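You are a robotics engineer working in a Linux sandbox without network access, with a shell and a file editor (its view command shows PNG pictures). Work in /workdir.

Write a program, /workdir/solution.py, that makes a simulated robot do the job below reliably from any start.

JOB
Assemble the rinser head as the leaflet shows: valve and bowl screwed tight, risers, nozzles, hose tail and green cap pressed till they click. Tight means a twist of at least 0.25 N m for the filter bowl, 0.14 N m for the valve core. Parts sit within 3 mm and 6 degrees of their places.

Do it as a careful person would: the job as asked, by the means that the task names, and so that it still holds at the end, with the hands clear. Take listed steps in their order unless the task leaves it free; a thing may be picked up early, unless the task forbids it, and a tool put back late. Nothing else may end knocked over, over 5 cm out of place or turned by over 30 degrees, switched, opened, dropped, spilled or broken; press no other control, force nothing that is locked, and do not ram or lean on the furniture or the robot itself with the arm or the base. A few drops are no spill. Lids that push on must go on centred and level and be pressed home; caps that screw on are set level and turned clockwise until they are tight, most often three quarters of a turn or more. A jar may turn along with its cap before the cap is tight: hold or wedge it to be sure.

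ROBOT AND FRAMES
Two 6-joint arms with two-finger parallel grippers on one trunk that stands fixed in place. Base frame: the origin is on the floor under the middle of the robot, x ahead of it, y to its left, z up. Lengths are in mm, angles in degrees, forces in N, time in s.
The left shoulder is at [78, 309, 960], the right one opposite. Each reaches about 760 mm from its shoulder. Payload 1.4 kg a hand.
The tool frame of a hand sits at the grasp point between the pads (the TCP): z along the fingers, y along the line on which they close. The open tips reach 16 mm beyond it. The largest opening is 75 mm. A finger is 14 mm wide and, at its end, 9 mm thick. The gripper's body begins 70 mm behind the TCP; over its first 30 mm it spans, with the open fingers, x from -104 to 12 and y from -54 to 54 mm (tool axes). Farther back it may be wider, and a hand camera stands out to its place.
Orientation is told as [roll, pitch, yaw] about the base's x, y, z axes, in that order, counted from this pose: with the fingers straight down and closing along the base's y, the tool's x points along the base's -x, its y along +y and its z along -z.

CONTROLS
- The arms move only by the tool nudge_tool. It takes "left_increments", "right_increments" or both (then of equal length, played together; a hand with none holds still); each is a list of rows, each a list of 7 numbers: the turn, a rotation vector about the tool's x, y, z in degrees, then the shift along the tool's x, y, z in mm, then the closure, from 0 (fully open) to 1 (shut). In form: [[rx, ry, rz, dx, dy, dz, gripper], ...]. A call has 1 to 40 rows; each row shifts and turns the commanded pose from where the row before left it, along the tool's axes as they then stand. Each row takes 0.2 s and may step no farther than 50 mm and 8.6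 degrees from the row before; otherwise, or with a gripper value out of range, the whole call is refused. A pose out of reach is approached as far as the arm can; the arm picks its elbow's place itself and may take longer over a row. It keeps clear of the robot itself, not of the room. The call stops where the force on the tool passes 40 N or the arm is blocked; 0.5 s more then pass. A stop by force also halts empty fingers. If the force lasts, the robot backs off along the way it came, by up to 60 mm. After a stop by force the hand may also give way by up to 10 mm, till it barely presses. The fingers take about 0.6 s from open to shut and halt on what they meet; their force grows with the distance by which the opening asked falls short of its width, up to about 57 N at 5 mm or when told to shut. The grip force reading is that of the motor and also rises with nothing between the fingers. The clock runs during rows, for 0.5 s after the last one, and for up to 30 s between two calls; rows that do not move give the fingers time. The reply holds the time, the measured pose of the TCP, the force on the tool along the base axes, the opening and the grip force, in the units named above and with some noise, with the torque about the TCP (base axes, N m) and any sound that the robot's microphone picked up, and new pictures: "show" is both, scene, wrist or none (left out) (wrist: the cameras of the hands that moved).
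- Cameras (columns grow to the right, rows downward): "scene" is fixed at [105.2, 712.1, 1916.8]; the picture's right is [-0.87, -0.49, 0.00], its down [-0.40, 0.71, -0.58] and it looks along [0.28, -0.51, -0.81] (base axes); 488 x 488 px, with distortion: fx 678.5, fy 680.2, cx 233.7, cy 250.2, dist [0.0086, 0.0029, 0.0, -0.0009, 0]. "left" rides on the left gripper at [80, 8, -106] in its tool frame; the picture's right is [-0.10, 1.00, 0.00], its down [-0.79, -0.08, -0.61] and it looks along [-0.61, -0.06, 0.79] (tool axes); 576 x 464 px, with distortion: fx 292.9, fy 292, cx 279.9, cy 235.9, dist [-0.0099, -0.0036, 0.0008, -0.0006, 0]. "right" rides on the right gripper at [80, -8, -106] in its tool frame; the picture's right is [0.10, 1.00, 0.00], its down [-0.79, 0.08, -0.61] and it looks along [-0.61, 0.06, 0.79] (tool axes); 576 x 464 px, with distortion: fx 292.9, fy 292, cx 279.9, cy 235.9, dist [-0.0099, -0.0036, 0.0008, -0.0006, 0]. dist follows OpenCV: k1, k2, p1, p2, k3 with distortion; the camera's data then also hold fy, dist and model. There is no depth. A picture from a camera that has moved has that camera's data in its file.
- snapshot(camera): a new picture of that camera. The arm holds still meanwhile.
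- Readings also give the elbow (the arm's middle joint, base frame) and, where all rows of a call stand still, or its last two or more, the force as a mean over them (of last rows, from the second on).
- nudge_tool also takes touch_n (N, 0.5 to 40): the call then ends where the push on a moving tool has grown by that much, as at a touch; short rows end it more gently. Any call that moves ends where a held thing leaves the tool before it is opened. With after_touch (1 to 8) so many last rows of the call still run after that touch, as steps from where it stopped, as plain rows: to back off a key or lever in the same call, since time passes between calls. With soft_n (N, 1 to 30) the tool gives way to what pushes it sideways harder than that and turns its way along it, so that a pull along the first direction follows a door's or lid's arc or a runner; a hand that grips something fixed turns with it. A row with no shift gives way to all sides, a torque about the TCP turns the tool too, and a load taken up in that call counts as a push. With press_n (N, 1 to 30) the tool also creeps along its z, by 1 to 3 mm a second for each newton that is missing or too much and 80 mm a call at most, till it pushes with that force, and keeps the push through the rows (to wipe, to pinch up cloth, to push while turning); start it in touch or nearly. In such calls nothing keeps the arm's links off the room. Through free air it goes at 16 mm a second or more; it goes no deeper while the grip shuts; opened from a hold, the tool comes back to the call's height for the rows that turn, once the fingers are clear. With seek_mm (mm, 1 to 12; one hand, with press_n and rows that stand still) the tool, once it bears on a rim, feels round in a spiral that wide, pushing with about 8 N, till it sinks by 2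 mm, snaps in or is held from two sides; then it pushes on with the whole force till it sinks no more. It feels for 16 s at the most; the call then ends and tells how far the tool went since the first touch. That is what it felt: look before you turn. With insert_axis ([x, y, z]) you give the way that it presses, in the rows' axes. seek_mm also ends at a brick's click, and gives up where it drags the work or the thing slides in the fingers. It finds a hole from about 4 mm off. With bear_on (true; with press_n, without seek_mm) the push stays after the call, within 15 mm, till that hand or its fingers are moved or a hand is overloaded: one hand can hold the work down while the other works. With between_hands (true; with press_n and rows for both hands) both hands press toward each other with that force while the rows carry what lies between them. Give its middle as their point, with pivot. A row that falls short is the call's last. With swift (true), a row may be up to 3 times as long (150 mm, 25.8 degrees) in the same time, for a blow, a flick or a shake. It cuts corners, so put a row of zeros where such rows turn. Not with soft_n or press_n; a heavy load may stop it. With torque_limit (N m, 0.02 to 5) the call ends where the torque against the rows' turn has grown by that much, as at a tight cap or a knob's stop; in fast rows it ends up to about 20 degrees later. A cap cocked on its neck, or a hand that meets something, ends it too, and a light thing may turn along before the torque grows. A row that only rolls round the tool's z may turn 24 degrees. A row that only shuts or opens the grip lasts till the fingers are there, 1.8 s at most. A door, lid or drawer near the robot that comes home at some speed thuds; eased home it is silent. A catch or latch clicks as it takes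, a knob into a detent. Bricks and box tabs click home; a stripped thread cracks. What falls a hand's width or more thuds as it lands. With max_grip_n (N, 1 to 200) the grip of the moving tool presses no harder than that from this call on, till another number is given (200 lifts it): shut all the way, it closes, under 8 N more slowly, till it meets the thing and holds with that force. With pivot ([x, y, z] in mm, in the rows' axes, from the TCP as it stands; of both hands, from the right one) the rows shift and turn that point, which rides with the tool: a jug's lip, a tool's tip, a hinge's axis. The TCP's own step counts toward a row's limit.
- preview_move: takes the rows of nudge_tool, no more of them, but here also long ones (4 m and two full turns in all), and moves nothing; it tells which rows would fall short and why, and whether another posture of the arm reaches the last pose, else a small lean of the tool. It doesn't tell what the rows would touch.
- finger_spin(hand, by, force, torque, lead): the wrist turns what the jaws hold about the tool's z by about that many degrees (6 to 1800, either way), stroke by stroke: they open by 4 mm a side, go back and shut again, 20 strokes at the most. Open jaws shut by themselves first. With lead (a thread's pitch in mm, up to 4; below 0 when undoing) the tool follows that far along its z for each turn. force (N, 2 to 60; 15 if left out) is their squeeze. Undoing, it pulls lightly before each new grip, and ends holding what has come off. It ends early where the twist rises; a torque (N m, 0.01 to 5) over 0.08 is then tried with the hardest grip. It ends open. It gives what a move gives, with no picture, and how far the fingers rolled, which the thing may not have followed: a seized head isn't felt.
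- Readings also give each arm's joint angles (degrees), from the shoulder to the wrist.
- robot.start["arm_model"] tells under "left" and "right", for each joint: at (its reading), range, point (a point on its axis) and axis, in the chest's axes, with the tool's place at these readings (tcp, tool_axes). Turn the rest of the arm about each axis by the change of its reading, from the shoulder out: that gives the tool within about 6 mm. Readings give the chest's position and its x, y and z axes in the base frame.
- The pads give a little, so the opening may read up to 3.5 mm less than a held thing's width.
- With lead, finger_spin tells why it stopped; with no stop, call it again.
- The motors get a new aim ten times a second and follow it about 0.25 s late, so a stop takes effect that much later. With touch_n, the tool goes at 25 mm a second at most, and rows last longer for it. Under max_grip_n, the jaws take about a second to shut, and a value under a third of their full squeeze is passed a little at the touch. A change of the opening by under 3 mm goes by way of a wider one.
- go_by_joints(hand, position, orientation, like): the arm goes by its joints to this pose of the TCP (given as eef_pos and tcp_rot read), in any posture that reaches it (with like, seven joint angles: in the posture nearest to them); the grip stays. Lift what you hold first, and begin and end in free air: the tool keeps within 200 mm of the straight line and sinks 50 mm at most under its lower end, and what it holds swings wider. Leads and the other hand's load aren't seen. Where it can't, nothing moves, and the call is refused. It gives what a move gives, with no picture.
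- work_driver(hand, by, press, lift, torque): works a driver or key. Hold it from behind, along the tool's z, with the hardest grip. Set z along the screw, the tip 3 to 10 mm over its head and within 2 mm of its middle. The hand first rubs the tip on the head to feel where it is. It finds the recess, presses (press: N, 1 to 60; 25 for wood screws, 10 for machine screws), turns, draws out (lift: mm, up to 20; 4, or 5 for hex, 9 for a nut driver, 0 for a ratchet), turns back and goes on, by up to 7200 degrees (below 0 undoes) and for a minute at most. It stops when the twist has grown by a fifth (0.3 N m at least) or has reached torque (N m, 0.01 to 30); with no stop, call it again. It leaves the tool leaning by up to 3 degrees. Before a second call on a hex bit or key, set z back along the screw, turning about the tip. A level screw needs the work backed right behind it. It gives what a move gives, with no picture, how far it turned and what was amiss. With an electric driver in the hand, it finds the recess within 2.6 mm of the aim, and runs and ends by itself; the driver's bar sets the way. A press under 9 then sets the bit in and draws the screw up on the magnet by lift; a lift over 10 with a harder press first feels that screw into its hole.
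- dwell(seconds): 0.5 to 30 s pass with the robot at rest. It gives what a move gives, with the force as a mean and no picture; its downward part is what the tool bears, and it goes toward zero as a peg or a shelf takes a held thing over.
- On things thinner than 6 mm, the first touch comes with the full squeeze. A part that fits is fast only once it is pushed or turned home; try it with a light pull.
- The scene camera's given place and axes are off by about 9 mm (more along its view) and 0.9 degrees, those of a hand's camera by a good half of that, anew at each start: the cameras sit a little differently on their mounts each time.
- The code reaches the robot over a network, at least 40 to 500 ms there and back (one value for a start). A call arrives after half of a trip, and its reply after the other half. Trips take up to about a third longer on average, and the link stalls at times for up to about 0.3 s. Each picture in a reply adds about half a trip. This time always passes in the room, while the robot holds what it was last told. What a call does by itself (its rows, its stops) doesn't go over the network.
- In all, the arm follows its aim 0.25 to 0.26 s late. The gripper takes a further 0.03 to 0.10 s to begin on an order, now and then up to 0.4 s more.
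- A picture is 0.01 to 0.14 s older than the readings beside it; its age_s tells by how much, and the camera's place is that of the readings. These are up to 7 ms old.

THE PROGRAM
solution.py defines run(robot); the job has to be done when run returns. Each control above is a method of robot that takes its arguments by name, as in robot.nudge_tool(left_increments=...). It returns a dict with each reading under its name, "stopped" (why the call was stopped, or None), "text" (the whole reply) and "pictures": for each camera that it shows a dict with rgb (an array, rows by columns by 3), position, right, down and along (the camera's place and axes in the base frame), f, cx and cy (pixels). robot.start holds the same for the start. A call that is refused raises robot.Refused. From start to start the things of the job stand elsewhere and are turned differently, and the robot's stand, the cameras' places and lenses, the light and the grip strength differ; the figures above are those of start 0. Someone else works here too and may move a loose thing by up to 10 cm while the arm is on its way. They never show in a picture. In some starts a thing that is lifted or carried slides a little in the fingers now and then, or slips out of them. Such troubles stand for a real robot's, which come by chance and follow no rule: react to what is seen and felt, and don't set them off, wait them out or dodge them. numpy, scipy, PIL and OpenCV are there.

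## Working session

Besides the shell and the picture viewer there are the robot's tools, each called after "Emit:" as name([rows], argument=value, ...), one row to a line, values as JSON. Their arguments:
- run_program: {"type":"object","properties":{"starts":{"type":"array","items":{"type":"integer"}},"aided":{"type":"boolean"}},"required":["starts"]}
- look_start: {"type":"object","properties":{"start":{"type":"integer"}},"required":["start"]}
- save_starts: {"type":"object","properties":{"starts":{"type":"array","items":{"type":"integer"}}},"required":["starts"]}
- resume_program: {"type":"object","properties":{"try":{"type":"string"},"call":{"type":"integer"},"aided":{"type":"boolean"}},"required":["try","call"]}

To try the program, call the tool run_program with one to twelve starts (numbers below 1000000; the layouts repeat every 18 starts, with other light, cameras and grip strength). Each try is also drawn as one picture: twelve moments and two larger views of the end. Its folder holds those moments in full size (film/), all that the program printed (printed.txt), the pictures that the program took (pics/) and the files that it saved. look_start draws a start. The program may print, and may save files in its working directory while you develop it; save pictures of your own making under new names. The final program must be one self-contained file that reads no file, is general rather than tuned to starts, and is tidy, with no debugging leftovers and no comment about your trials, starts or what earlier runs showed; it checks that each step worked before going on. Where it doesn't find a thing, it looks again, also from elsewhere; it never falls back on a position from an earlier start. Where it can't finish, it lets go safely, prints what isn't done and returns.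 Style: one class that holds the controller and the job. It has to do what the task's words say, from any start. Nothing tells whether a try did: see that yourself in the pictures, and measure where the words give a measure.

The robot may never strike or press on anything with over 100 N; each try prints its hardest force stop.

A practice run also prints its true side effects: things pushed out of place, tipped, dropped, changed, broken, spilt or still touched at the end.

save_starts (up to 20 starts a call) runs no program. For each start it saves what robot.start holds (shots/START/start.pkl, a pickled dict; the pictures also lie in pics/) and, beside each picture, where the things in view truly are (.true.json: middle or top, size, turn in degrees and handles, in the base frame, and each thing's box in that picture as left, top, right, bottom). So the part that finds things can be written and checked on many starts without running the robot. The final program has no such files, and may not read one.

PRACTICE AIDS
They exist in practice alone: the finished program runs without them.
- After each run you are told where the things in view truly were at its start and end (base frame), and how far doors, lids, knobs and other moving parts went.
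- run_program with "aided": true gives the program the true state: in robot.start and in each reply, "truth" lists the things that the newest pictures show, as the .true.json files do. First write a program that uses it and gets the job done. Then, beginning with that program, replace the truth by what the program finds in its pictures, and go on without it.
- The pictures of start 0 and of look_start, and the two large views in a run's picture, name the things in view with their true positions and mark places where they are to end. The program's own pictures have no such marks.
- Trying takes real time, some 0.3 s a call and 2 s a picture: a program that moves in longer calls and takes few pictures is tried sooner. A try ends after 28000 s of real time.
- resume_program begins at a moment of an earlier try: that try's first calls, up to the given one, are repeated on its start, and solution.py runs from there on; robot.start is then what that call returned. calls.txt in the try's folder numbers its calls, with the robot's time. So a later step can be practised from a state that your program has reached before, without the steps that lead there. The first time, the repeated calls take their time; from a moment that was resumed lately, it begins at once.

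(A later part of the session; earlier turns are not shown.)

```bash
cd /workdir; ls -la --time-style=full-iso runs/017_start*/log.txt runs/016*/log.txt | cut -c36-; grep -h cpu runs/017*/log.txt; f(){ grep -v "bearings True" runs/017_start$1/log.txt | sed -n "/$2/,/$3/p" | sed 's/ g=[0-9./]* / /; s/  */ /g' | cut -c1-230 | head -$4; }; grep -h ENTER runs/017_start{0,4}/log.txt | sed 's/  */ /g' | cut -c1-200; f 0 'CHECKPOINT step 5' 'LOOKFOR' 30
```

```text
-12-21 12:43:30.762480444 +0000 runs/016_start13/log.txt
-12-21 13:51:43.558480444 +0000 runs/017_start0/log.txt
-12-21 13:37:56.794480444 +0000 runs/017_start13/log.txt
-12-21 13:15:55.074480444 +0000 runs/017_start16/log.txt
-12-21 13:01:53.154480444 +0000 runs/017_start3/log.txt
-12-21 13:10:22.246480444 +0000 runs/017_start4/log.txt
-12-21 13:08:15.450480444 +0000 runs/017_start8/log.txt
cpu 1015 rss 272
cpu 520 rss 270
cpu 225 rss 271
cpu 82 rss 271
cpu 147 rss 270
cpu 170 rss 271
 ENTER riser tries 1 r[1.2 4.1 4.9] r[-1.5 0. 2.5] r[0. 0.6 3.8] [ 0.2 1.2 -8. ] end [ 0.9 0.2 -14.3]
 ENTER riser tries 1 r[-0.4 -0.5 6.2] r[-0.9 -0.3 4.2] r[ 0.2 -0.2 3.4] [ 0.4 0.6 -6.4] end [ 1.4 0.2 -14.5]
 ENTER bar tries 1 r[-1. -0.7 6.2] r[ 0.4 -1.1 5.4] r[-0.8 -0.2 2.6] [-0.2 1.2 -7.1] end [ -1.4 1.5 -11.5]
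 ENTER nozzle tries 1 r[-0.3 1.5 5.6] r[-0.3 0.6 5.9] [ 0.4 0.4 -3.2] end [-0.6 0.4 -8.3]
 ENTER nozzle tries 1 r[-1.8 0.5 5.7] r[ 0.5 -1.1 4.3] r[-0.6 0.3 4.2] [ 0.9 0. -2.6] end [-0.9 -0.1 -7.4]
 ENTER nozzle tries 1 r[-2.3 2.3 4.7] r[0.5 0.8 6.2] r[ 0.8 -0.4 4.5] [ 0.7 -0. -3.3] end [-1.7 -2.7 -7.8]
 ENTER nozzle tries 1 r[-0.1 0.2 7.9] r[-0.3 -0.4 3.9] [ 0.1 0. -2.1] end [-1.6 -1.2 -4.9]
 ENTER riser tries 1 r[-0.7 -0.4 7.4] r[-2.2 -0.6 1.4] r[-1.8 -0.5 0.4] r[-1.5 0.3 2.2] [-1.2 0.7 -9.6] end [ -0.7 1.4 -14.3]
 ENTER riser tries 1 r[0.1 1.4 6.2] r[-0.7 -0.3 3.6] [-0.4 -1.5 -6.7] end [ -0.6 -1.6 -13.4]
 ENTER bar tries 1 r[-0.2 -2. 10.3] r[-1. 0.8 4.5] r[0.8 0.9 5.5] r[ 1.6 -1.5 6. ] [-0.4 0.7 -4.7] end [ -0.4 1. -10.9]
 ENTER nozzle tries 1 r[ 1.6 1.6 12. ] r[-0. 1.4 6.2] r[0.7 1. 5.9] r[0.4 1.4 6.7] [-0.8 0.7 -3.1] end [-1.6 0.6 -5.3]
 ENTER nozzle tries 1 r[ 2.7 2.4 10.6] r[-0.9 0.5 5.8] r[ 0.6 -0.1 5.1] [ 0.2 -0.1 0.1] end [-0.3 -1. -5.9]
 ENTER nozzle tries 3 r[ 0.1 -0.9 8.5] r[ 0.5 -0. 8.2] [-0.8 0.1 -1.8] [ 0.6 2.1 -1.6]@[0. 1.5] [-0.7 -0.2 -2.7]@[ 0. -1.5] end [-1.8 -0.5 -8.1]
CHECKPOINT step 5 call 212
MOVE nozzle left to [454. -60. 740.] -23 > -23 cost 15 t 459.2
 bearings False [0. 0. 0.]
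 ## track nozzle err [-0.6 0.3 -0.7] tilt 0.0/0 yaw -125.0 [-0.9 1.1 -0.2] same
 ## held nozzle err [-0. -1.1 -0.8] tilt 1.3/3 yaw -126.0 d [ 0.8 -0.4 0.5 -0.4] q 0.74 s 1.49
 ## held nozzle err [-0.6 -0.3 0.5] tilt 0.9/1 yaw -156.0 d [-0.1 0.1 -0. -0.3] q 0.54 s 1.30
MOVE nozzle right final -0 > 0 cost 7 t 489.9
 ## track nozzle err [-0.1 -0.5 -0.2] tilt 0.0/0 yaw -156.0 [0.1 1.2 0.3] same
 ## held nozzle err [-0.6 0.6 0.9] tilt 1.0/0 yaw -156.0 d [-0. -0.2 0.1 -0.3] q 0.78 s 1.69
 ## held nozzle err [ 0.4 -1.3 0.4] tilt 3.5/4 yaw 134.0 [24.7 52.2 84.9] d [ 0. -0. -0. -0.2] q 0.78 s 1.02
 seat [ 0.2 0.7 -0.2]
 ## held nozzle err [-0.4 -2.4 -0.6] tilt 2.9/3 yaw 134.0 [23.3 52.3 69.9] d [ 0. 0. -0.1 0.3] q 0.70 s 1.27
 seat [ 0.1 0.8 -0.2]
[243] 530.8 push<press r3 F=[1.4, -0.5, 5.3] heard: pop
 press 14 [-1.6 -1.2 -4.9] clicks 4 / 6
 ENTER nozzle tries 1 r[-0.1 0.2 7.9] r[-0.3 -0.4 3.9] [ 0.1 0. -2.1] end [-1.6 -1.2 -4.9]
 press 19 [-2.8 -2.3 -2.2] clicks 4 / 6
 ## FITTED nozzle err [ 2.6 0.1 -4.3] tilt 0.0/16 yaw 135.0 [27.2 49. 57.9] rise None clicks 4
SETBACK the nozzle did not stay in its seat | fit
LOOKFOR nozzle [ 439.6 -267.89 830.7 ]
```

```bash
cd /workdir; ls; wc -l src/*.py dev/*
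```

```text
cache
dev
pics
runs
shots
solution.py
src
start0
v
    149 src/a_geometry.py
     28 src/a_palette.py
    203 src/b_shapes.py
    164 src/c_grasps.py
    387 src/c_vision.py
    174 src/d_calib.py
    129 src/e_find.py
    161 src/f_motion.py
    152 src/g_plan.py
    520 src/h_job.py
      0 dev/__pycache__
     39 dev/boot.py
      3 dev/brief.sh
     18 dev/cal.py
     23 dev/collect_old.py
     66 dev/drv.py
      7 dev/ed.py
     29 dev/em.py
     74 dev/exp.py
     78 dev/exp1.py
      8 dev/exp_now.py
     84 dev/fingerfit.py
     26 dev/fnd.py
     63 dev/harness.py
     42 dev/kin.py
     51 dev/learn.py
      3 dev/lg.sh
   4101 dev/man005.pkl
     60 dev/mfit.py
     13 dev/mysheet.py
     22 dev/plantest.py
     11 dev/plot.py
     32 dev/prof.py
     24 dev/prof2.py
     29 dev/shapefit.py
     40 dev/tcal.py
     24 dev/vw.py
   7037 total
```

```bash
cd /workdir; cat src/h_job.py
```

```text
    # ------------------------------------------------------------ keeping track of things

    def take_bearings(self, view, kinds=LANDMARKS):
        """Corrects where a hand is thought to be by the nearest landmark that shows well in its view."""
        doubt = 2 * sum(self.eye_doubt(view)) + np.diag([2, 2, 1, 0.02, 0.02, 0.02])
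        known = [self.landmarks[kind] for kind in kinds if kind in self.landmarks]
        for thing in sorted(known, key=lambda thing: norm(thing.pose[:3, 3] - self.tool(view.hand)[:3, 3])):
            fit = self.sight(SHAPES[thing.kind], view, thing.pose, doubt, (8, 4, 3, 2, 1.5, 1.5), self.parts)
            change = thing.pose @ inv(fit.pose)
            tip = self.tool(view.hand)[:3, 3]
            if fit.matched > 45 and fit.quality > 0.5 and norm(apply(change, tip) - tip) < 10:
                self.fix[view.hand], view.eye = change @ self.fix[view.hand], change @ view.eye
                return True
        return False

    def views_of(self, point, distance):
        """Yields views of a point from ever other sides, with an empty hand where one can get there."""
        relief, taken = self.relief(self.held.values()), []
        options = []
        for hand, swing, lean in itertools.product(HANDS, range(-90, 91, 30), range(-15, 46, 15)):
            pose = tool_pose(point, heading(point - SHOULDER[hand]) + swing, lean) @ shift(z=-distance)
            margin = joint_margin(self.motors_for(hand, pose))
            if margin > 3 and room_on(relief, pose[None], hand_at(FULL_GAP), HAND[:, 3])[0] > 25:
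                cost = abs(lean) / 15 + abs(swing) / 90 + 10 / margin + 9 * bool(self.held[hand])
                options.append((cost + norm(self.tool(hand)[:3, 3] - point) / 250, hand, pose))
        for _, hand, pose in sorted(options, key=lambda option: option[0]):
            if all(angle_between(pose[:3, 0], other[:3, 0]) > 55 for other in taken):
                taken.append(pose)
                self.gap[hand] = self.gap[hand] if self.held[hand] else FULL_GAP
                self.travel(hand, pose, show="wrist")
                view = self.picture(hand)
                self.take_bearings(view)
                yield view

    def look_for(self, kind, near=None):
        """Finds one more part of a kind: round a point if one is given, else or then all over the bench."""
        spots = [np.array([x, y, TABLE]) for y in (-330, -110, 110, 330) for x in (420, 580)]
        for spot in spots if near is None else [np.r_[near[:2], TABLE], *spots]:
            views = []
            for view in itertools.islice(self.views_of(spot, 190), 3):
                views.append(view)
                found = self.search(kind, views, 1, spot, 170) if len(views) > 1 else []
                if found:
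                    self.parts += found
                    return
        raise Setback(f"a {kind} is nowhere to be seen")

    def forget(self, part):
        self.parts = [other for other in self.parts if other is not part]

    def find_manifold(self):
        """Finds the manifold again after it has been moved."""
        manifold = self.landmarks["manifold"]
        for view in self.views_of(manifold.pose[:3, 3], 210):
            fits = [fit_shape(SHAPES["manifold"], [view], lambda x, pose=pose: pose @ planar(x[0], x[1], x[2], x[3]),
                              [10, 10, 2, 4], (14, 7, 4, 3, 2, 1.5), self.parts)
                    for pose in [manifold.pose, *search_flat("manifold", view)]]
            best = max(fits, key=lambda fit: fit.matched)
            if best.matched > 100 and best.quality > 0.55:
                manifold.pose = shift(z=TABLE - best.pose[2, 3]) @ best.pose
                for part in self.fitted():
                    part.pose = manifold.pose @ frame(part.seat)
                return
        raise Setback("the manifold is nowhere to be seen")

    def notice_gaps(self, view):
        """Marks as lost the loose parts that the view should show and does not."""
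        places = np.array([shift(dx, dy) for dx in range(-8, 9, 4) for dy in range(-8, 9, 4)])
        for part in self.loose():
            if norm(middle_of(part) - view.eye[:3, 3]) < 380:
                net, area = colour_match(part.kind, places @ part.pose, [view], self.things([part]))
                part.lost = part.lost or (area > 150 and net.max() < -0.55 * area)

    def track(self, part, view):
        """Fits a loose part anew to a close view; returns how far it has shifted, or None if it lies otherwise."""
        middle, least = middle_of(part), LEAST_SCORE.get(part.kind, 0.9) - 0.25
        screens = self.screens_near(middle, SIZE[part.kind], [part])
        resting = abs(self.rested(part.kind, part.pose)[2, 3] - part.pose[2, 3]) < 1.5
        same = self.refined(part.kind, part.pose, [view], screens, 0 if resting else 1)
        other = self.identify(part.kind, [view], np.r_[middle[:2], self.floor_under(middle)], [part])
        best = other if other and other.score > max(same.score + 0.25, least) else same
        if best.score < least:
            part.lost = True
            return None
        change, part.pose = best.pose @ inv(part.pose), best.pose
        return change if best is same and norm(apply(change, middle) - middle) < 8 else None

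    def see_in_hand(self, view):
        """Measures how the held part sits between the fingers, where it may have slid or swivelled."""
        part, tool = self.held[view.hand], view.eye @ inv(self.mount(view.hand))
        views = [whole(view)]

        def fitted(guess, doubt):
            fit = fit_shape(SHAPES[part.kind], views, lambda x: tool @ twist(x) @ guess, doubt, (3, 3, 2, 1.5, 1.5))
            return rated(part.kind, fit, views)

        steps = np.array([(dx, 0, dz) for dx in np.arange(-12, 12.1, 1.5) for dz in np.arange(-14, 14.1, 1.4)])
        swivels, slides = np.arange(-42, 43, 6), np.array([frame(step) for step in steps])
        guesses = np.array([slides @ turn(Y * swivel) @ part.gripped for swivel in swivels])
        match = match_map(part.kind, tool @ guesses, views) - 0.004 * norm(steps, axis=1) - 0.002 * np.abs(swivels)[:, None]
        same = fitted(part.gripped, [1.5, 0.6, 1, 1, 1.5, 1])
        other = fitted(guesses[np.unravel_index(match.argmax(), match.shape)], [3, 0.6, 3, 1, 4, 1])
        best = other if other.score > same.score + 0.12 else same
        part.pose, part.in_hand = best.pose, inv(tool) @ best.pose
        if best is other:
            part.gripped = part.in_hand
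        return best

    def see_seat(self, view, step):
        """The frame of the manifold as what carries the step's seat has it, which may stand a little askew."""
        hosts = [part for part in self.fitted() if abs(part.seat[2] + HEIGHT[part.kind] - step.mouth) < 3]
        shape = [Record(**{**vars(solid), "middle": solid.middle + part.seat})
                 for part in hosts for solid in SHAPES[part.kind]]
        manifold = self.landmarks["manifold"].pose
        if not shape:
            return manifold
        fit = fit_shape(shape, [view], lambda x: manifold @ frame(step.place) @ planar(*x) @ frame(-step.place),
                        [1.5, 1.5, 0.5, 0.7], (5, 3, 2, 1.5), [p for p in self.things(hosts) if p.kind != "board"])
        return fit.pose if fit.matched > 25 and fit.quality > 0.4 else manifold

    def see_fitted(self, part, view):
        """The height over its seat at which a fitted part shows, or None if it does not show there."""
        manifold, views = self.landmarks["manifold"].pose, [whole(view)]
        screens = self.screens_near(middle_of(part), 30, [part])
        poses = np.array([manifold @ frame(part.seat + Z * rise) for rise in np.arange(-8, 12.1, 0.5)])
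        pose = poses[match_map(part.kind, [poses], views, screens).argmax()]
        fit = fit_shape(SHAPES[part.kind], views, lambda x: pose @ frame(x), [0.5, 0.5, 3], (3, 2, 1.5), screens)
        shown = rated(part.kind, fit, views, screens).score > LEAST_SCORE.get(part.kind, 0.9) - 0.35
        return (inv(manifold) @ fit.pose)[2, 3] - part.seat[2] if shown else None

    # ------------------------------------------------------------ picking up and putting down

    def way_back(self, tool):
        """The way back from a tool pose along which the camera keeps the part in sight, per mm of height."""
        return tool[:3, 2] / tool[2, 2] if tool[2, 0] > 0.1 and tool[2, 2] < -0.5 else Z

    def opening(self, part, tool, width):
        """The widest useful opening of the fingers round a part that keeps them clear of other things."""
        relief = self.relief([part])
        gaps = np.minimum(width + 2 * np.array([10, 8, 6, LEAST_SPARE]), FULL_GAP)
        rooms = np.array([room_on(relief, tool[None], hand_at(gap + 3), HAND[:, 3])[0] for gap in gaps])
        return gaps[np.argmax(rooms >= min(rooms.max(), 4) - 0.5)]

    def grip(self, hand, part, width):
        """Shuts the fingers on a part and makes sure that they have it."""
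        opening = self.gap[hand]
        self.set_gap(hand, 0)
        if not -6 < self.reading[hand + "_finger_gap"] - width < 3.5:
            self.set_gap(hand, opening)
            raise Setback(f"the fingers missed the {part.kind}")
        self.held[hand], part.width = part, width
        part.in_hand = inv(self.tool(hand)) @ part.pose

    def pick(self, move):
        """Looks at a part from just above, and lifts it if it still lies as the move has it."""
        hand, part, way = move.hand, move.part, self.way_back(move.pick)
        self.gap[hand] = min(move.grasp.width + 30, FULL_GAP)
        self.travel(hand, frame(way * 55) @ move.pick, show="wrist")
        view = self.picture(hand)
        self.take_bearings(view)
        change = self.track(part, view)
        self.notice_gaps(view)
        if change is None or any(other.lost for other in self.parts):
            return False
        goal = change @ move.pick
        self.gap[hand] = self.opening(part, goal, move.grasp.width)
        self.approach(hand, goal, way, (30, 12, 4))
        if self.slide(hand, goal, 5) or norm(self.tool(hand)[:3, 3] - goal[:3, 3]) > 7:
            raise Setback(f"the fingers met something beside the {part.kind}")
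        self.grip(hand, part, move.grasp.width)
        part.in_hand = part.gripped = centred(inv(self.tool(hand)) @ goal @ inv(move.grasp.pose), move.grasp)
        self.follow(hand, self.sweep(hand, [self.posture[hand], self.raised(hand, goal, 35)], 12), show="wrist")
        self.see_in_hand(self.picture(hand))
        return True

    def best_hold(self, hand, poses, fitting=False):
        """Which of these poses the held part can best be brought to as it sits in the fingers, or None."""
        part = self.held[hand]
        grasp = Record(pose=inv(part.in_hand), width=part.width, fits=True)
        cost = self.hold_costs(hand, [grasp], poses, self.relief([part]), fitting, leeway=2.5)[0][0]
        return poses[cost.argmin()] if np.isfinite(cost.min()) else None

    def put(self, hand, place=None):
        """Sets the held part down: at the place if it still can be, else wherever there is room."""
        part = self.held[hand]

        def choices():
            if place is not None:
                yield spins_of(part.kind, place)
            relief = self.relief([part])
            for stance in (np.eye(4), turn(Y * 90))[:1 if part.kind in ("bar", "seal") else 2]:
                yield from (spins_of(part.kind, pose) for pose in self.free_places(part.kind, stance, relief))
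            yield from (turns_of(part.kind, pose) for pose in self.free_places(part.kind, part.pose, relief))

        place = next((pose for pose in (self.best_hold(hand, poses) for poses in choices()) if pose is not None), None)
        if place is None:
            raise Setback(f"there is no place to put the {part.kind} down")
        self.travel(hand, shift(z=30) @ place @ inv(part.in_hand), show="wrist")
        view = self.picture(hand)
        self.see_in_hand(view)
        self.take_bearings(view)
        goal = place @ inv(part.in_hand)
        self.approach(hand, goal, Z, (10,))
        self.slide(hand, shift(z=-3) @ goal, 2.5)
        self.push(hand, part.in_hand[:3, 3], (1, 0), 1)
        part.pose = frame((self.tool(hand) @ part.in_hand - place)[:3, 3] * [1, 1, 0]) @ place
        self.release(hand)

    def release(self, hand, **options):
        """Opens the fingers and draws them back from the part."""
        part, self.held[hand] = self.held[hand], None
        self.set_gap(hand, self.opening(part, self.tool(hand), part.width))
        self.draw_back(hand, **options)

    def draw_back(self, hand, **options):
        tool = self.tool(hand)
        stations = [self.raised(hand, frame(self.way_back(tool) * rise) @ tool, 0) for rise in (0, 20, 55)]
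        self.follow(hand, self.sweep(hand, stations, 12), **options)

    # ------------------------------------------------------------ fitting

    def line_up(self, hand, step):
        """Brings the held part just over its seat; returns its pose there, but at the table's height."""
        part, manifold = self.held[hand], self.landmarks["manifold"].pose
        pose = self.best_hold(hand, shift(z=0.6 * step.slack) @ self.seat_poses(step, manifold), True)
        if pose is None:
            raise Setback(f"the {part.kind} sits awry in the fingers")
        spin = frame(axes=(inv(manifold) @ pose)[:3, :3])
        top = max(step.mouth, heights_on(self.relief([part]), pose[:3, 3])[0] - TABLE)
        seat = manifold @ shift(*step.place[:2])
        self.travel(hand, seat @ shift(z=top + 22) @ spin @ inv(part.in_hand), show="wrist")
        for heights in ((top + 8, step.mouth + 8)[:1 + (top > step.mouth + 5)], ()):
            view = self.picture(hand)
            self.see_in_hand(view)
            if not self.take_bearings(view, ["manifold"]):
                self.landmarks["manifold"].lost = True
                raise Setback("the manifold is not where it was")
            part.pose = self.tool(hand) @ part.in_hand
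            seat = self.see_seat(view, step) @ shift(*step.place[:2])
            self.approach(hand, seat @ spin @ inv(part.in_hand), Z, heights, show="wrist")
        return seat @ spin

    def dip(self, hand, level, steering, spot, depths):
        """Lifts the held part and lowers it at a spot from one depth to another, always in the same way.

        Spot and depths count from where its foot is in the level posture. The joints all come from the same side each
        time, so friction holds them back by the same amount.
        """
        top, bottom = (level + steering @ (spot - Z * depth) for depth in depths)
        aside = np.eye(6)[4] * np.copysign(1.0, steering[4, 2])
        lifted = self.posture[hand] + steering[:, 2] * (np.linalg.pinv(steering) @ (top - self.posture[hand]))[2]
        high = top + 6 * steering[:, 2]
        self.follow(hand, [lifted, high + aside, high + aside, (high + top + aside) / 2,
                           *np.linspace(top, bottom, int(np.ptp(depths) / 1.5) + 2)])

    def enter(self, hand, step):
        """Lowers the held part into its seat; where it lands on the rim, it is lifted and tried a little aside."""
        part, clicks = self.held[hand], self.clicks
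        stance, foot = self.line_up(hand, step), part.in_hand[:3, 3]
        mouth, depth = stance[:3, 3] + Z * step.mouth, step.mouth - step.place[2] - step.slack
        self.slide(hand, shift(z=step.mouth + 7) @ stance @ inv(part.in_hand), 4)
        steering = self.steering(hand, foot)
        level = self.posture[hand] - 7 * steering[:, 2]
        for height, share in ((7, 1), (5, 0.7), (4, 0.5), (4, 0.5)):
            self.dip(hand, level, steering, np.zeros(3), (-height - 4, -height))
            if norm(self.learn(hand, foot, mouth + Z * height, share)[:2]) < 0.9 and height < 7:
                break

        def sunk():
            return mouth[2] - apply(self.tool(hand), foot)[2]

        for spot in likely_misses(self.tool(hand)[:3, 0]):
            bias = self.bias[hand]
            self.dip(hand, level, steering, spot, (-3, min(depth + 2.5, 6.5)))
            if step.kind in STIFF_FITS:
                self.press(hand, clicks + 1, 14)
            elif sunk() > 2 and depth > 4:
                self.follow(hand, np.linspace(self.posture[hand], level + steering @ (spot - Z * (depth + 4)), 8))
            if self.clicks > clicks or sunk() > 0.62 * depth:
                return
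            self.bias[hand], self.posture[hand] = bias, level + steering @ spot
        self.follow(hand, np.linspace(self.posture[hand], level + 25 * steering[:, 2], 4))
        raise Setback(f"the {part.kind} does not find its way in")

    def press(self, hand, clicks, most, point=None):
        """Pushes down ever harder, till so many clicks have taken; ends pushing lightly, since a pull undoes them."""
        point, last = self.held[hand].in_hand[:3, 3] if point is None else point, 3
        for force in range(9, most + 1, 5):
            stop, last = self.push(hand, point, (last, force), 4), force
            if stop or self.clicks >= clicks:
                break
        self.push(hand, point, (min(last, 14), 4), 3)

    def fit(self, hand, step):
        """Takes the held part to its seat, clicks it home if it is that sort, and looks whether it sits there."""
        part = self.held[hand]
        self.enter(hand, step)
        part.step, part.seat, part.turned, part.tight = step, step.place.copy(), 0.0, False
        part.pose = self.landmarks["manifold"].pose @ frame(part.seat)
        if step.kind == "bar" or self.clicks < len(self.clicking()):
            self.press(hand, len(self.clicking()), 19)
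        else:
            self.push(hand, part.in_hand[:3, 3], (4, 3), 1)
        self.release(hand, show="wrist")
        view = self.picture(hand)
        self.take_bearings(view, ["manifold"])
        if self.see_fitted(part, view) is None and (step.manner != "click" or self.clicks < len(self.clicking())):
            part.step, part.seat, part.lost = None, None, True
            raise Setback(f"the {part.kind} did not stay in its seat")

    def clicking(self):
        """The fitted parts that have to click, the newest first."""
        parts = [part for part in self.fitted() if part.step.manner == "click"]
        return sorted(parts, key=lambda part: [step is part.step for step in LEAFLET].index(True), reverse=True)

    def poke(self, part, most):
        """Presses a fitted part home with the fingertips, by way of the bar if that covers it."""
        top, gap = part.seat + Z * HEIGHT[part.kind], POKE_GAP.get(part.kind, 0.0)
        for bar in (other for other in self.fitted() if other.kind == "bar" and part.kind == "riser"):
            top, gap = bar.seat + [np.copysign(50, top[0]), 0, HEIGHT["bar"]], 0.0
        top, relief, ways = apply(self.landmarks["manifold"].pose, top), self.relief(), []
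        for hand, swing, lean in itertools.product(HANDS, range(-105, 106, 15), range(-20, 46, 5)):
            tip = np.array([np.clip(-lean / 3, -4, 4), 0, 14.5])
            tool = tool_pose(top, heading(top - SHOULDER[hand]) + swing, lean) @ frame(-tip)
            margin = joint_margin(self.motors_for(hand, np.array([tool, shift(z=40) @ tool]))).min()
            if margin > 1:
                room = room_on(relief, (shift(z=4) @ tool)[None], hand_at(gap)[8:], HAND[8:, 3])[0]
                ways.append(((lean / 12) ** 2 + abs(swing) / 60 + 12 / margin + max(5 - room, 0) ** 2, hand, tool, tip))
        if not ways:
            raise Setback(f"no finger reaches the {part.kind}")
        _, hand, tool, tip = min(ways, key=lambda way: way[0])
        self.gap[hand] = 40.0
        self.travel(hand, shift(z=45) @ tool, show="wrist")
        self.take_bearings(self.picture(hand), ["manifold"])
        self.gap[hand] = gap
        self.approach(hand, tool, Z, (28, 16, 9))
        self.slide(hand, shift(z=-3) @ tool, 2.5)
        if abs(apply(self.tool(hand), tip)[2] - top[2] - 2) < 7:
            self.press(hand, len(self.clicking()), most, tip)
        self.follow(hand, self.sweep(hand, [self.posture[hand], self.raised(hand, tool, 45)], 12))

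    def secure(self):
        """Presses the parts that click, one after another, till all their clicks have taken."""
        parts = self.clicking()
        suspects = parts[:1] + sorted(parts[1:], key=lambda part: part.kind != "riser")
        for most, part in itertools.product((19, 29), suspects):
            if self.clicks < len(parts):
                self.poke(part, most)
        return self.clicks >= len(parts)

    # ------------------------------------------------------------ screwing

    def stroke_for(self, part):
        """The hand and its tool poses for the longest easy clockwise stroke on a fitted part."""
        relief, ways = self.relief([part]), []
        grasps = [grasp for grasp in GRASPS[part.kind]
                  if grasp.fits and grasp.pose[2, 2] < -0.6 and apply(grasp.pose, 16 * Z)[2] > 16.5]
        poses = np.array([part.pose @ turn(-Z * spin) for spin in range(0, 360, STROKE_STEP)])
        for hand in HANDS:
            costs, tools = self.hold_costs(hand, grasps, poses, relief)
            for grasp, cost, row in zip(grasps, costs, tools):
                order = np.roll(np.arange(len(cost)), -cost.argmax())
                for easy, run in itertools.groupby(order, lambda k, cost=cost: cost[k] < 9):
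                    run = list(run)
                    if easy and len(run) > 3:
                        ways.append((cost[run].mean() + grasp.cost + 200 / len(run), hand, grasp, row[run]))
        if not ways:
            raise Setback(f"no grasp can turn the {part.kind}")
        return min(ways, key=lambda way: way[0])[1:]

    def twist_on(self, hand, part):
        """The twist with which the held part resists a clockwise turn."""
        lever = (self.tool(hand)[:3, 3] - part.pose[:3, 3]) / 1000
        return (self.reading[hand + "_wrist_torque"] + np.cross(lever, self.reading[hand + "_ft_force"]))[2]

    def stroke(self, hand, tools, strains):
        """Turns the held part through the tool poses, step by step once it resists; returns whether it is tight.

        It is when the twist is well over what is needed, or stays over it while the fingers slip.
        """
        part, path = self.held[hand], self.motors_for(hand, tools)
        load, needed = self.load(hand, part.in_hand[:3, 3], 4), part.step.twist_needed
        at, wary = 0, 3 * bool(strains)
        while at < len(path) - 1:
            if wary:
                at, wary = at + 1, wary - 1
                self.follow(hand, path[at:at + 1], load)
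                reached = at
            elif self.follow(hand, path[at + 1:], load, torque_limit=0.25):
                reached, wary = norm(tools[:, :3, 1] - self.tool(hand)[:3, 1], axis=1).argmin(), 4
            else:
                reached = len(path) - 1
            at, strain = max(at, reached), self.twist_on(hand, part)
            if strain > 0.15:
                strains.append(strain)
                wary = 3
            elif not wary:
                strains.clear()
            if strain > 1.6 * needed + 0.14 or sum(past > needed + 0.1 for past in strains) > 7:
                break
        else:
            part.turned += STROKE_STEP * at
            return False
        part.turned += STROKE_STEP * at
        return True

    def tighten(self, part):
        """Screws a part down stroke by stroke till it is tight."""
        hand, grasp, tools = self.stroke_for(part)
        way, strains = self.way_back(tools[0]), []
        self.gap[hand] = opening = self.opening(part, tools[0], grasp.width)
        self.travel(hand, frame(way * 55) @ tools[0], show="wrist")
        self.take_bearings(self.picture(hand), ["manifold"])
        self.approach(hand, tools[0], way, (30, 12, 4))
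        start = part.seat[2]
        while part.turned < 1.8 * THREAD_TURN:
            lowered = shift(z=part.seat[2] - start) @ tools
            self.approach(hand, lowered[0], Z, (0, 0))
            self.grip(hand, part, grasp.width)
            tight = self.stroke(hand, lowered, strains)
            part.seat = part.step.place - Z * THREAD_DEPTH * (1 if tight else min(part.turned / THREAD_TURN, 1))
            part.pose = self.landmarks["manifold"].pose @ frame(part.seat)
            bias = self.bias[hand]
            self.push(hand, part.in_hand[:3, 3], (3, 0), 2)
            if tight:
                self.release(hand)
                if part.turned < THREAD_TURN / 2:
                    raise Setback(f"the {part.kind} jams before it is home")
                part.tight = True
                return
            self.held[hand], self.bias[hand] = None, bias
            self.set_gap(hand, opening)
            self.follow(hand, self.motors_for(hand, lowered[::-3]))
        self.draw_back(hand)
        part.step, part.seat = None, None
        raise Setback(f"the {part.kind} does not take its thread")

    # ------------------------------------------------------------ the job

    def tidy_up(self):
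        """Empties the hands, and finds again whatever is not where it was thought to be."""
        for hand in HANDS:
            part = self.held[hand]
            if part and part.seat is not None:
                self.release(hand)
            elif part:
                self.put(hand)
        if self.landmarks["manifold"].lost:
            self.find_manifold()
            self.landmarks["manifold"].lost = False
        for part in [part for part in self.parts if part.lost]:
            self.forget(part)
            self.look_for(part.kind, middle_of(part))

    def advance(self, step):
        """Does the next thing that a step of the leaflet needs; returns whether the step is done."""
        self.tidy_up()
        part = next((part for part in self.fitted() if part.step is step), None)
        if part:
            if step.manner == "screw" and not part.tight:
                self.tighten(part)
            self.secure()
            return True
        if not any(part.kind == step.kind for part in self.loose()):
            self.look_for(step.kind)
        move = self.next_move(step)
        if self.pick(move):
            if move.final:
                self.fit(move.hand, step)
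            else:
                self.put(move.hand, move.place)
        return False

    def carry_out(self, step):
        trouble = Setback("it takes too many moves")
        for _ in range(16):
            try:
                if self.advance(step):
                    return
            except Setback as setback:
                trouble = setback
        raise trouble

    def take_stock(self):
        """Looks over the bench and finds the manifold and the parts."""
        views = self.survey()
        if "manifold" not in self.landmarks:
            raise Setback("the manifold is nowhere to be seen")
        for kind, count in PARTS.items():
            self.parts += self.search(kind, views, count)

    def finish(self):
        """Lets go of whatever is held, and takes both hands clear."""
        for hand in HANDS:
            try:
                if self.held[hand]:
                    (self.put if self.held[hand].seat is None else self.release)(hand)
                self.travel(hand, PARK[hand])
            except Setback as setback:
                print(f"The {hand} hand is not clear: {setback}.")

    def work(self):
        """Does the job, and tells how far it got."""
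        steps = list(LEAFLET)
        try:
            self.take_stock()
            while steps:
                self.carry_out(steps[0])
                steps.pop(0)
        except Setback as setback:
            print(f"Stopped: {setback}. Not fitted: {', '.join(step.kind for step in steps)}.")
        self.finish()
        if self.clicks < len(self.clicking()):
            print(f"Only {self.clicks} of {len(self.clicking())} parts were heard to click.")
        elif not steps:
            print("The rinser head is assembled.")


def run(robot):
    RinserAssembly(robot).work()
```

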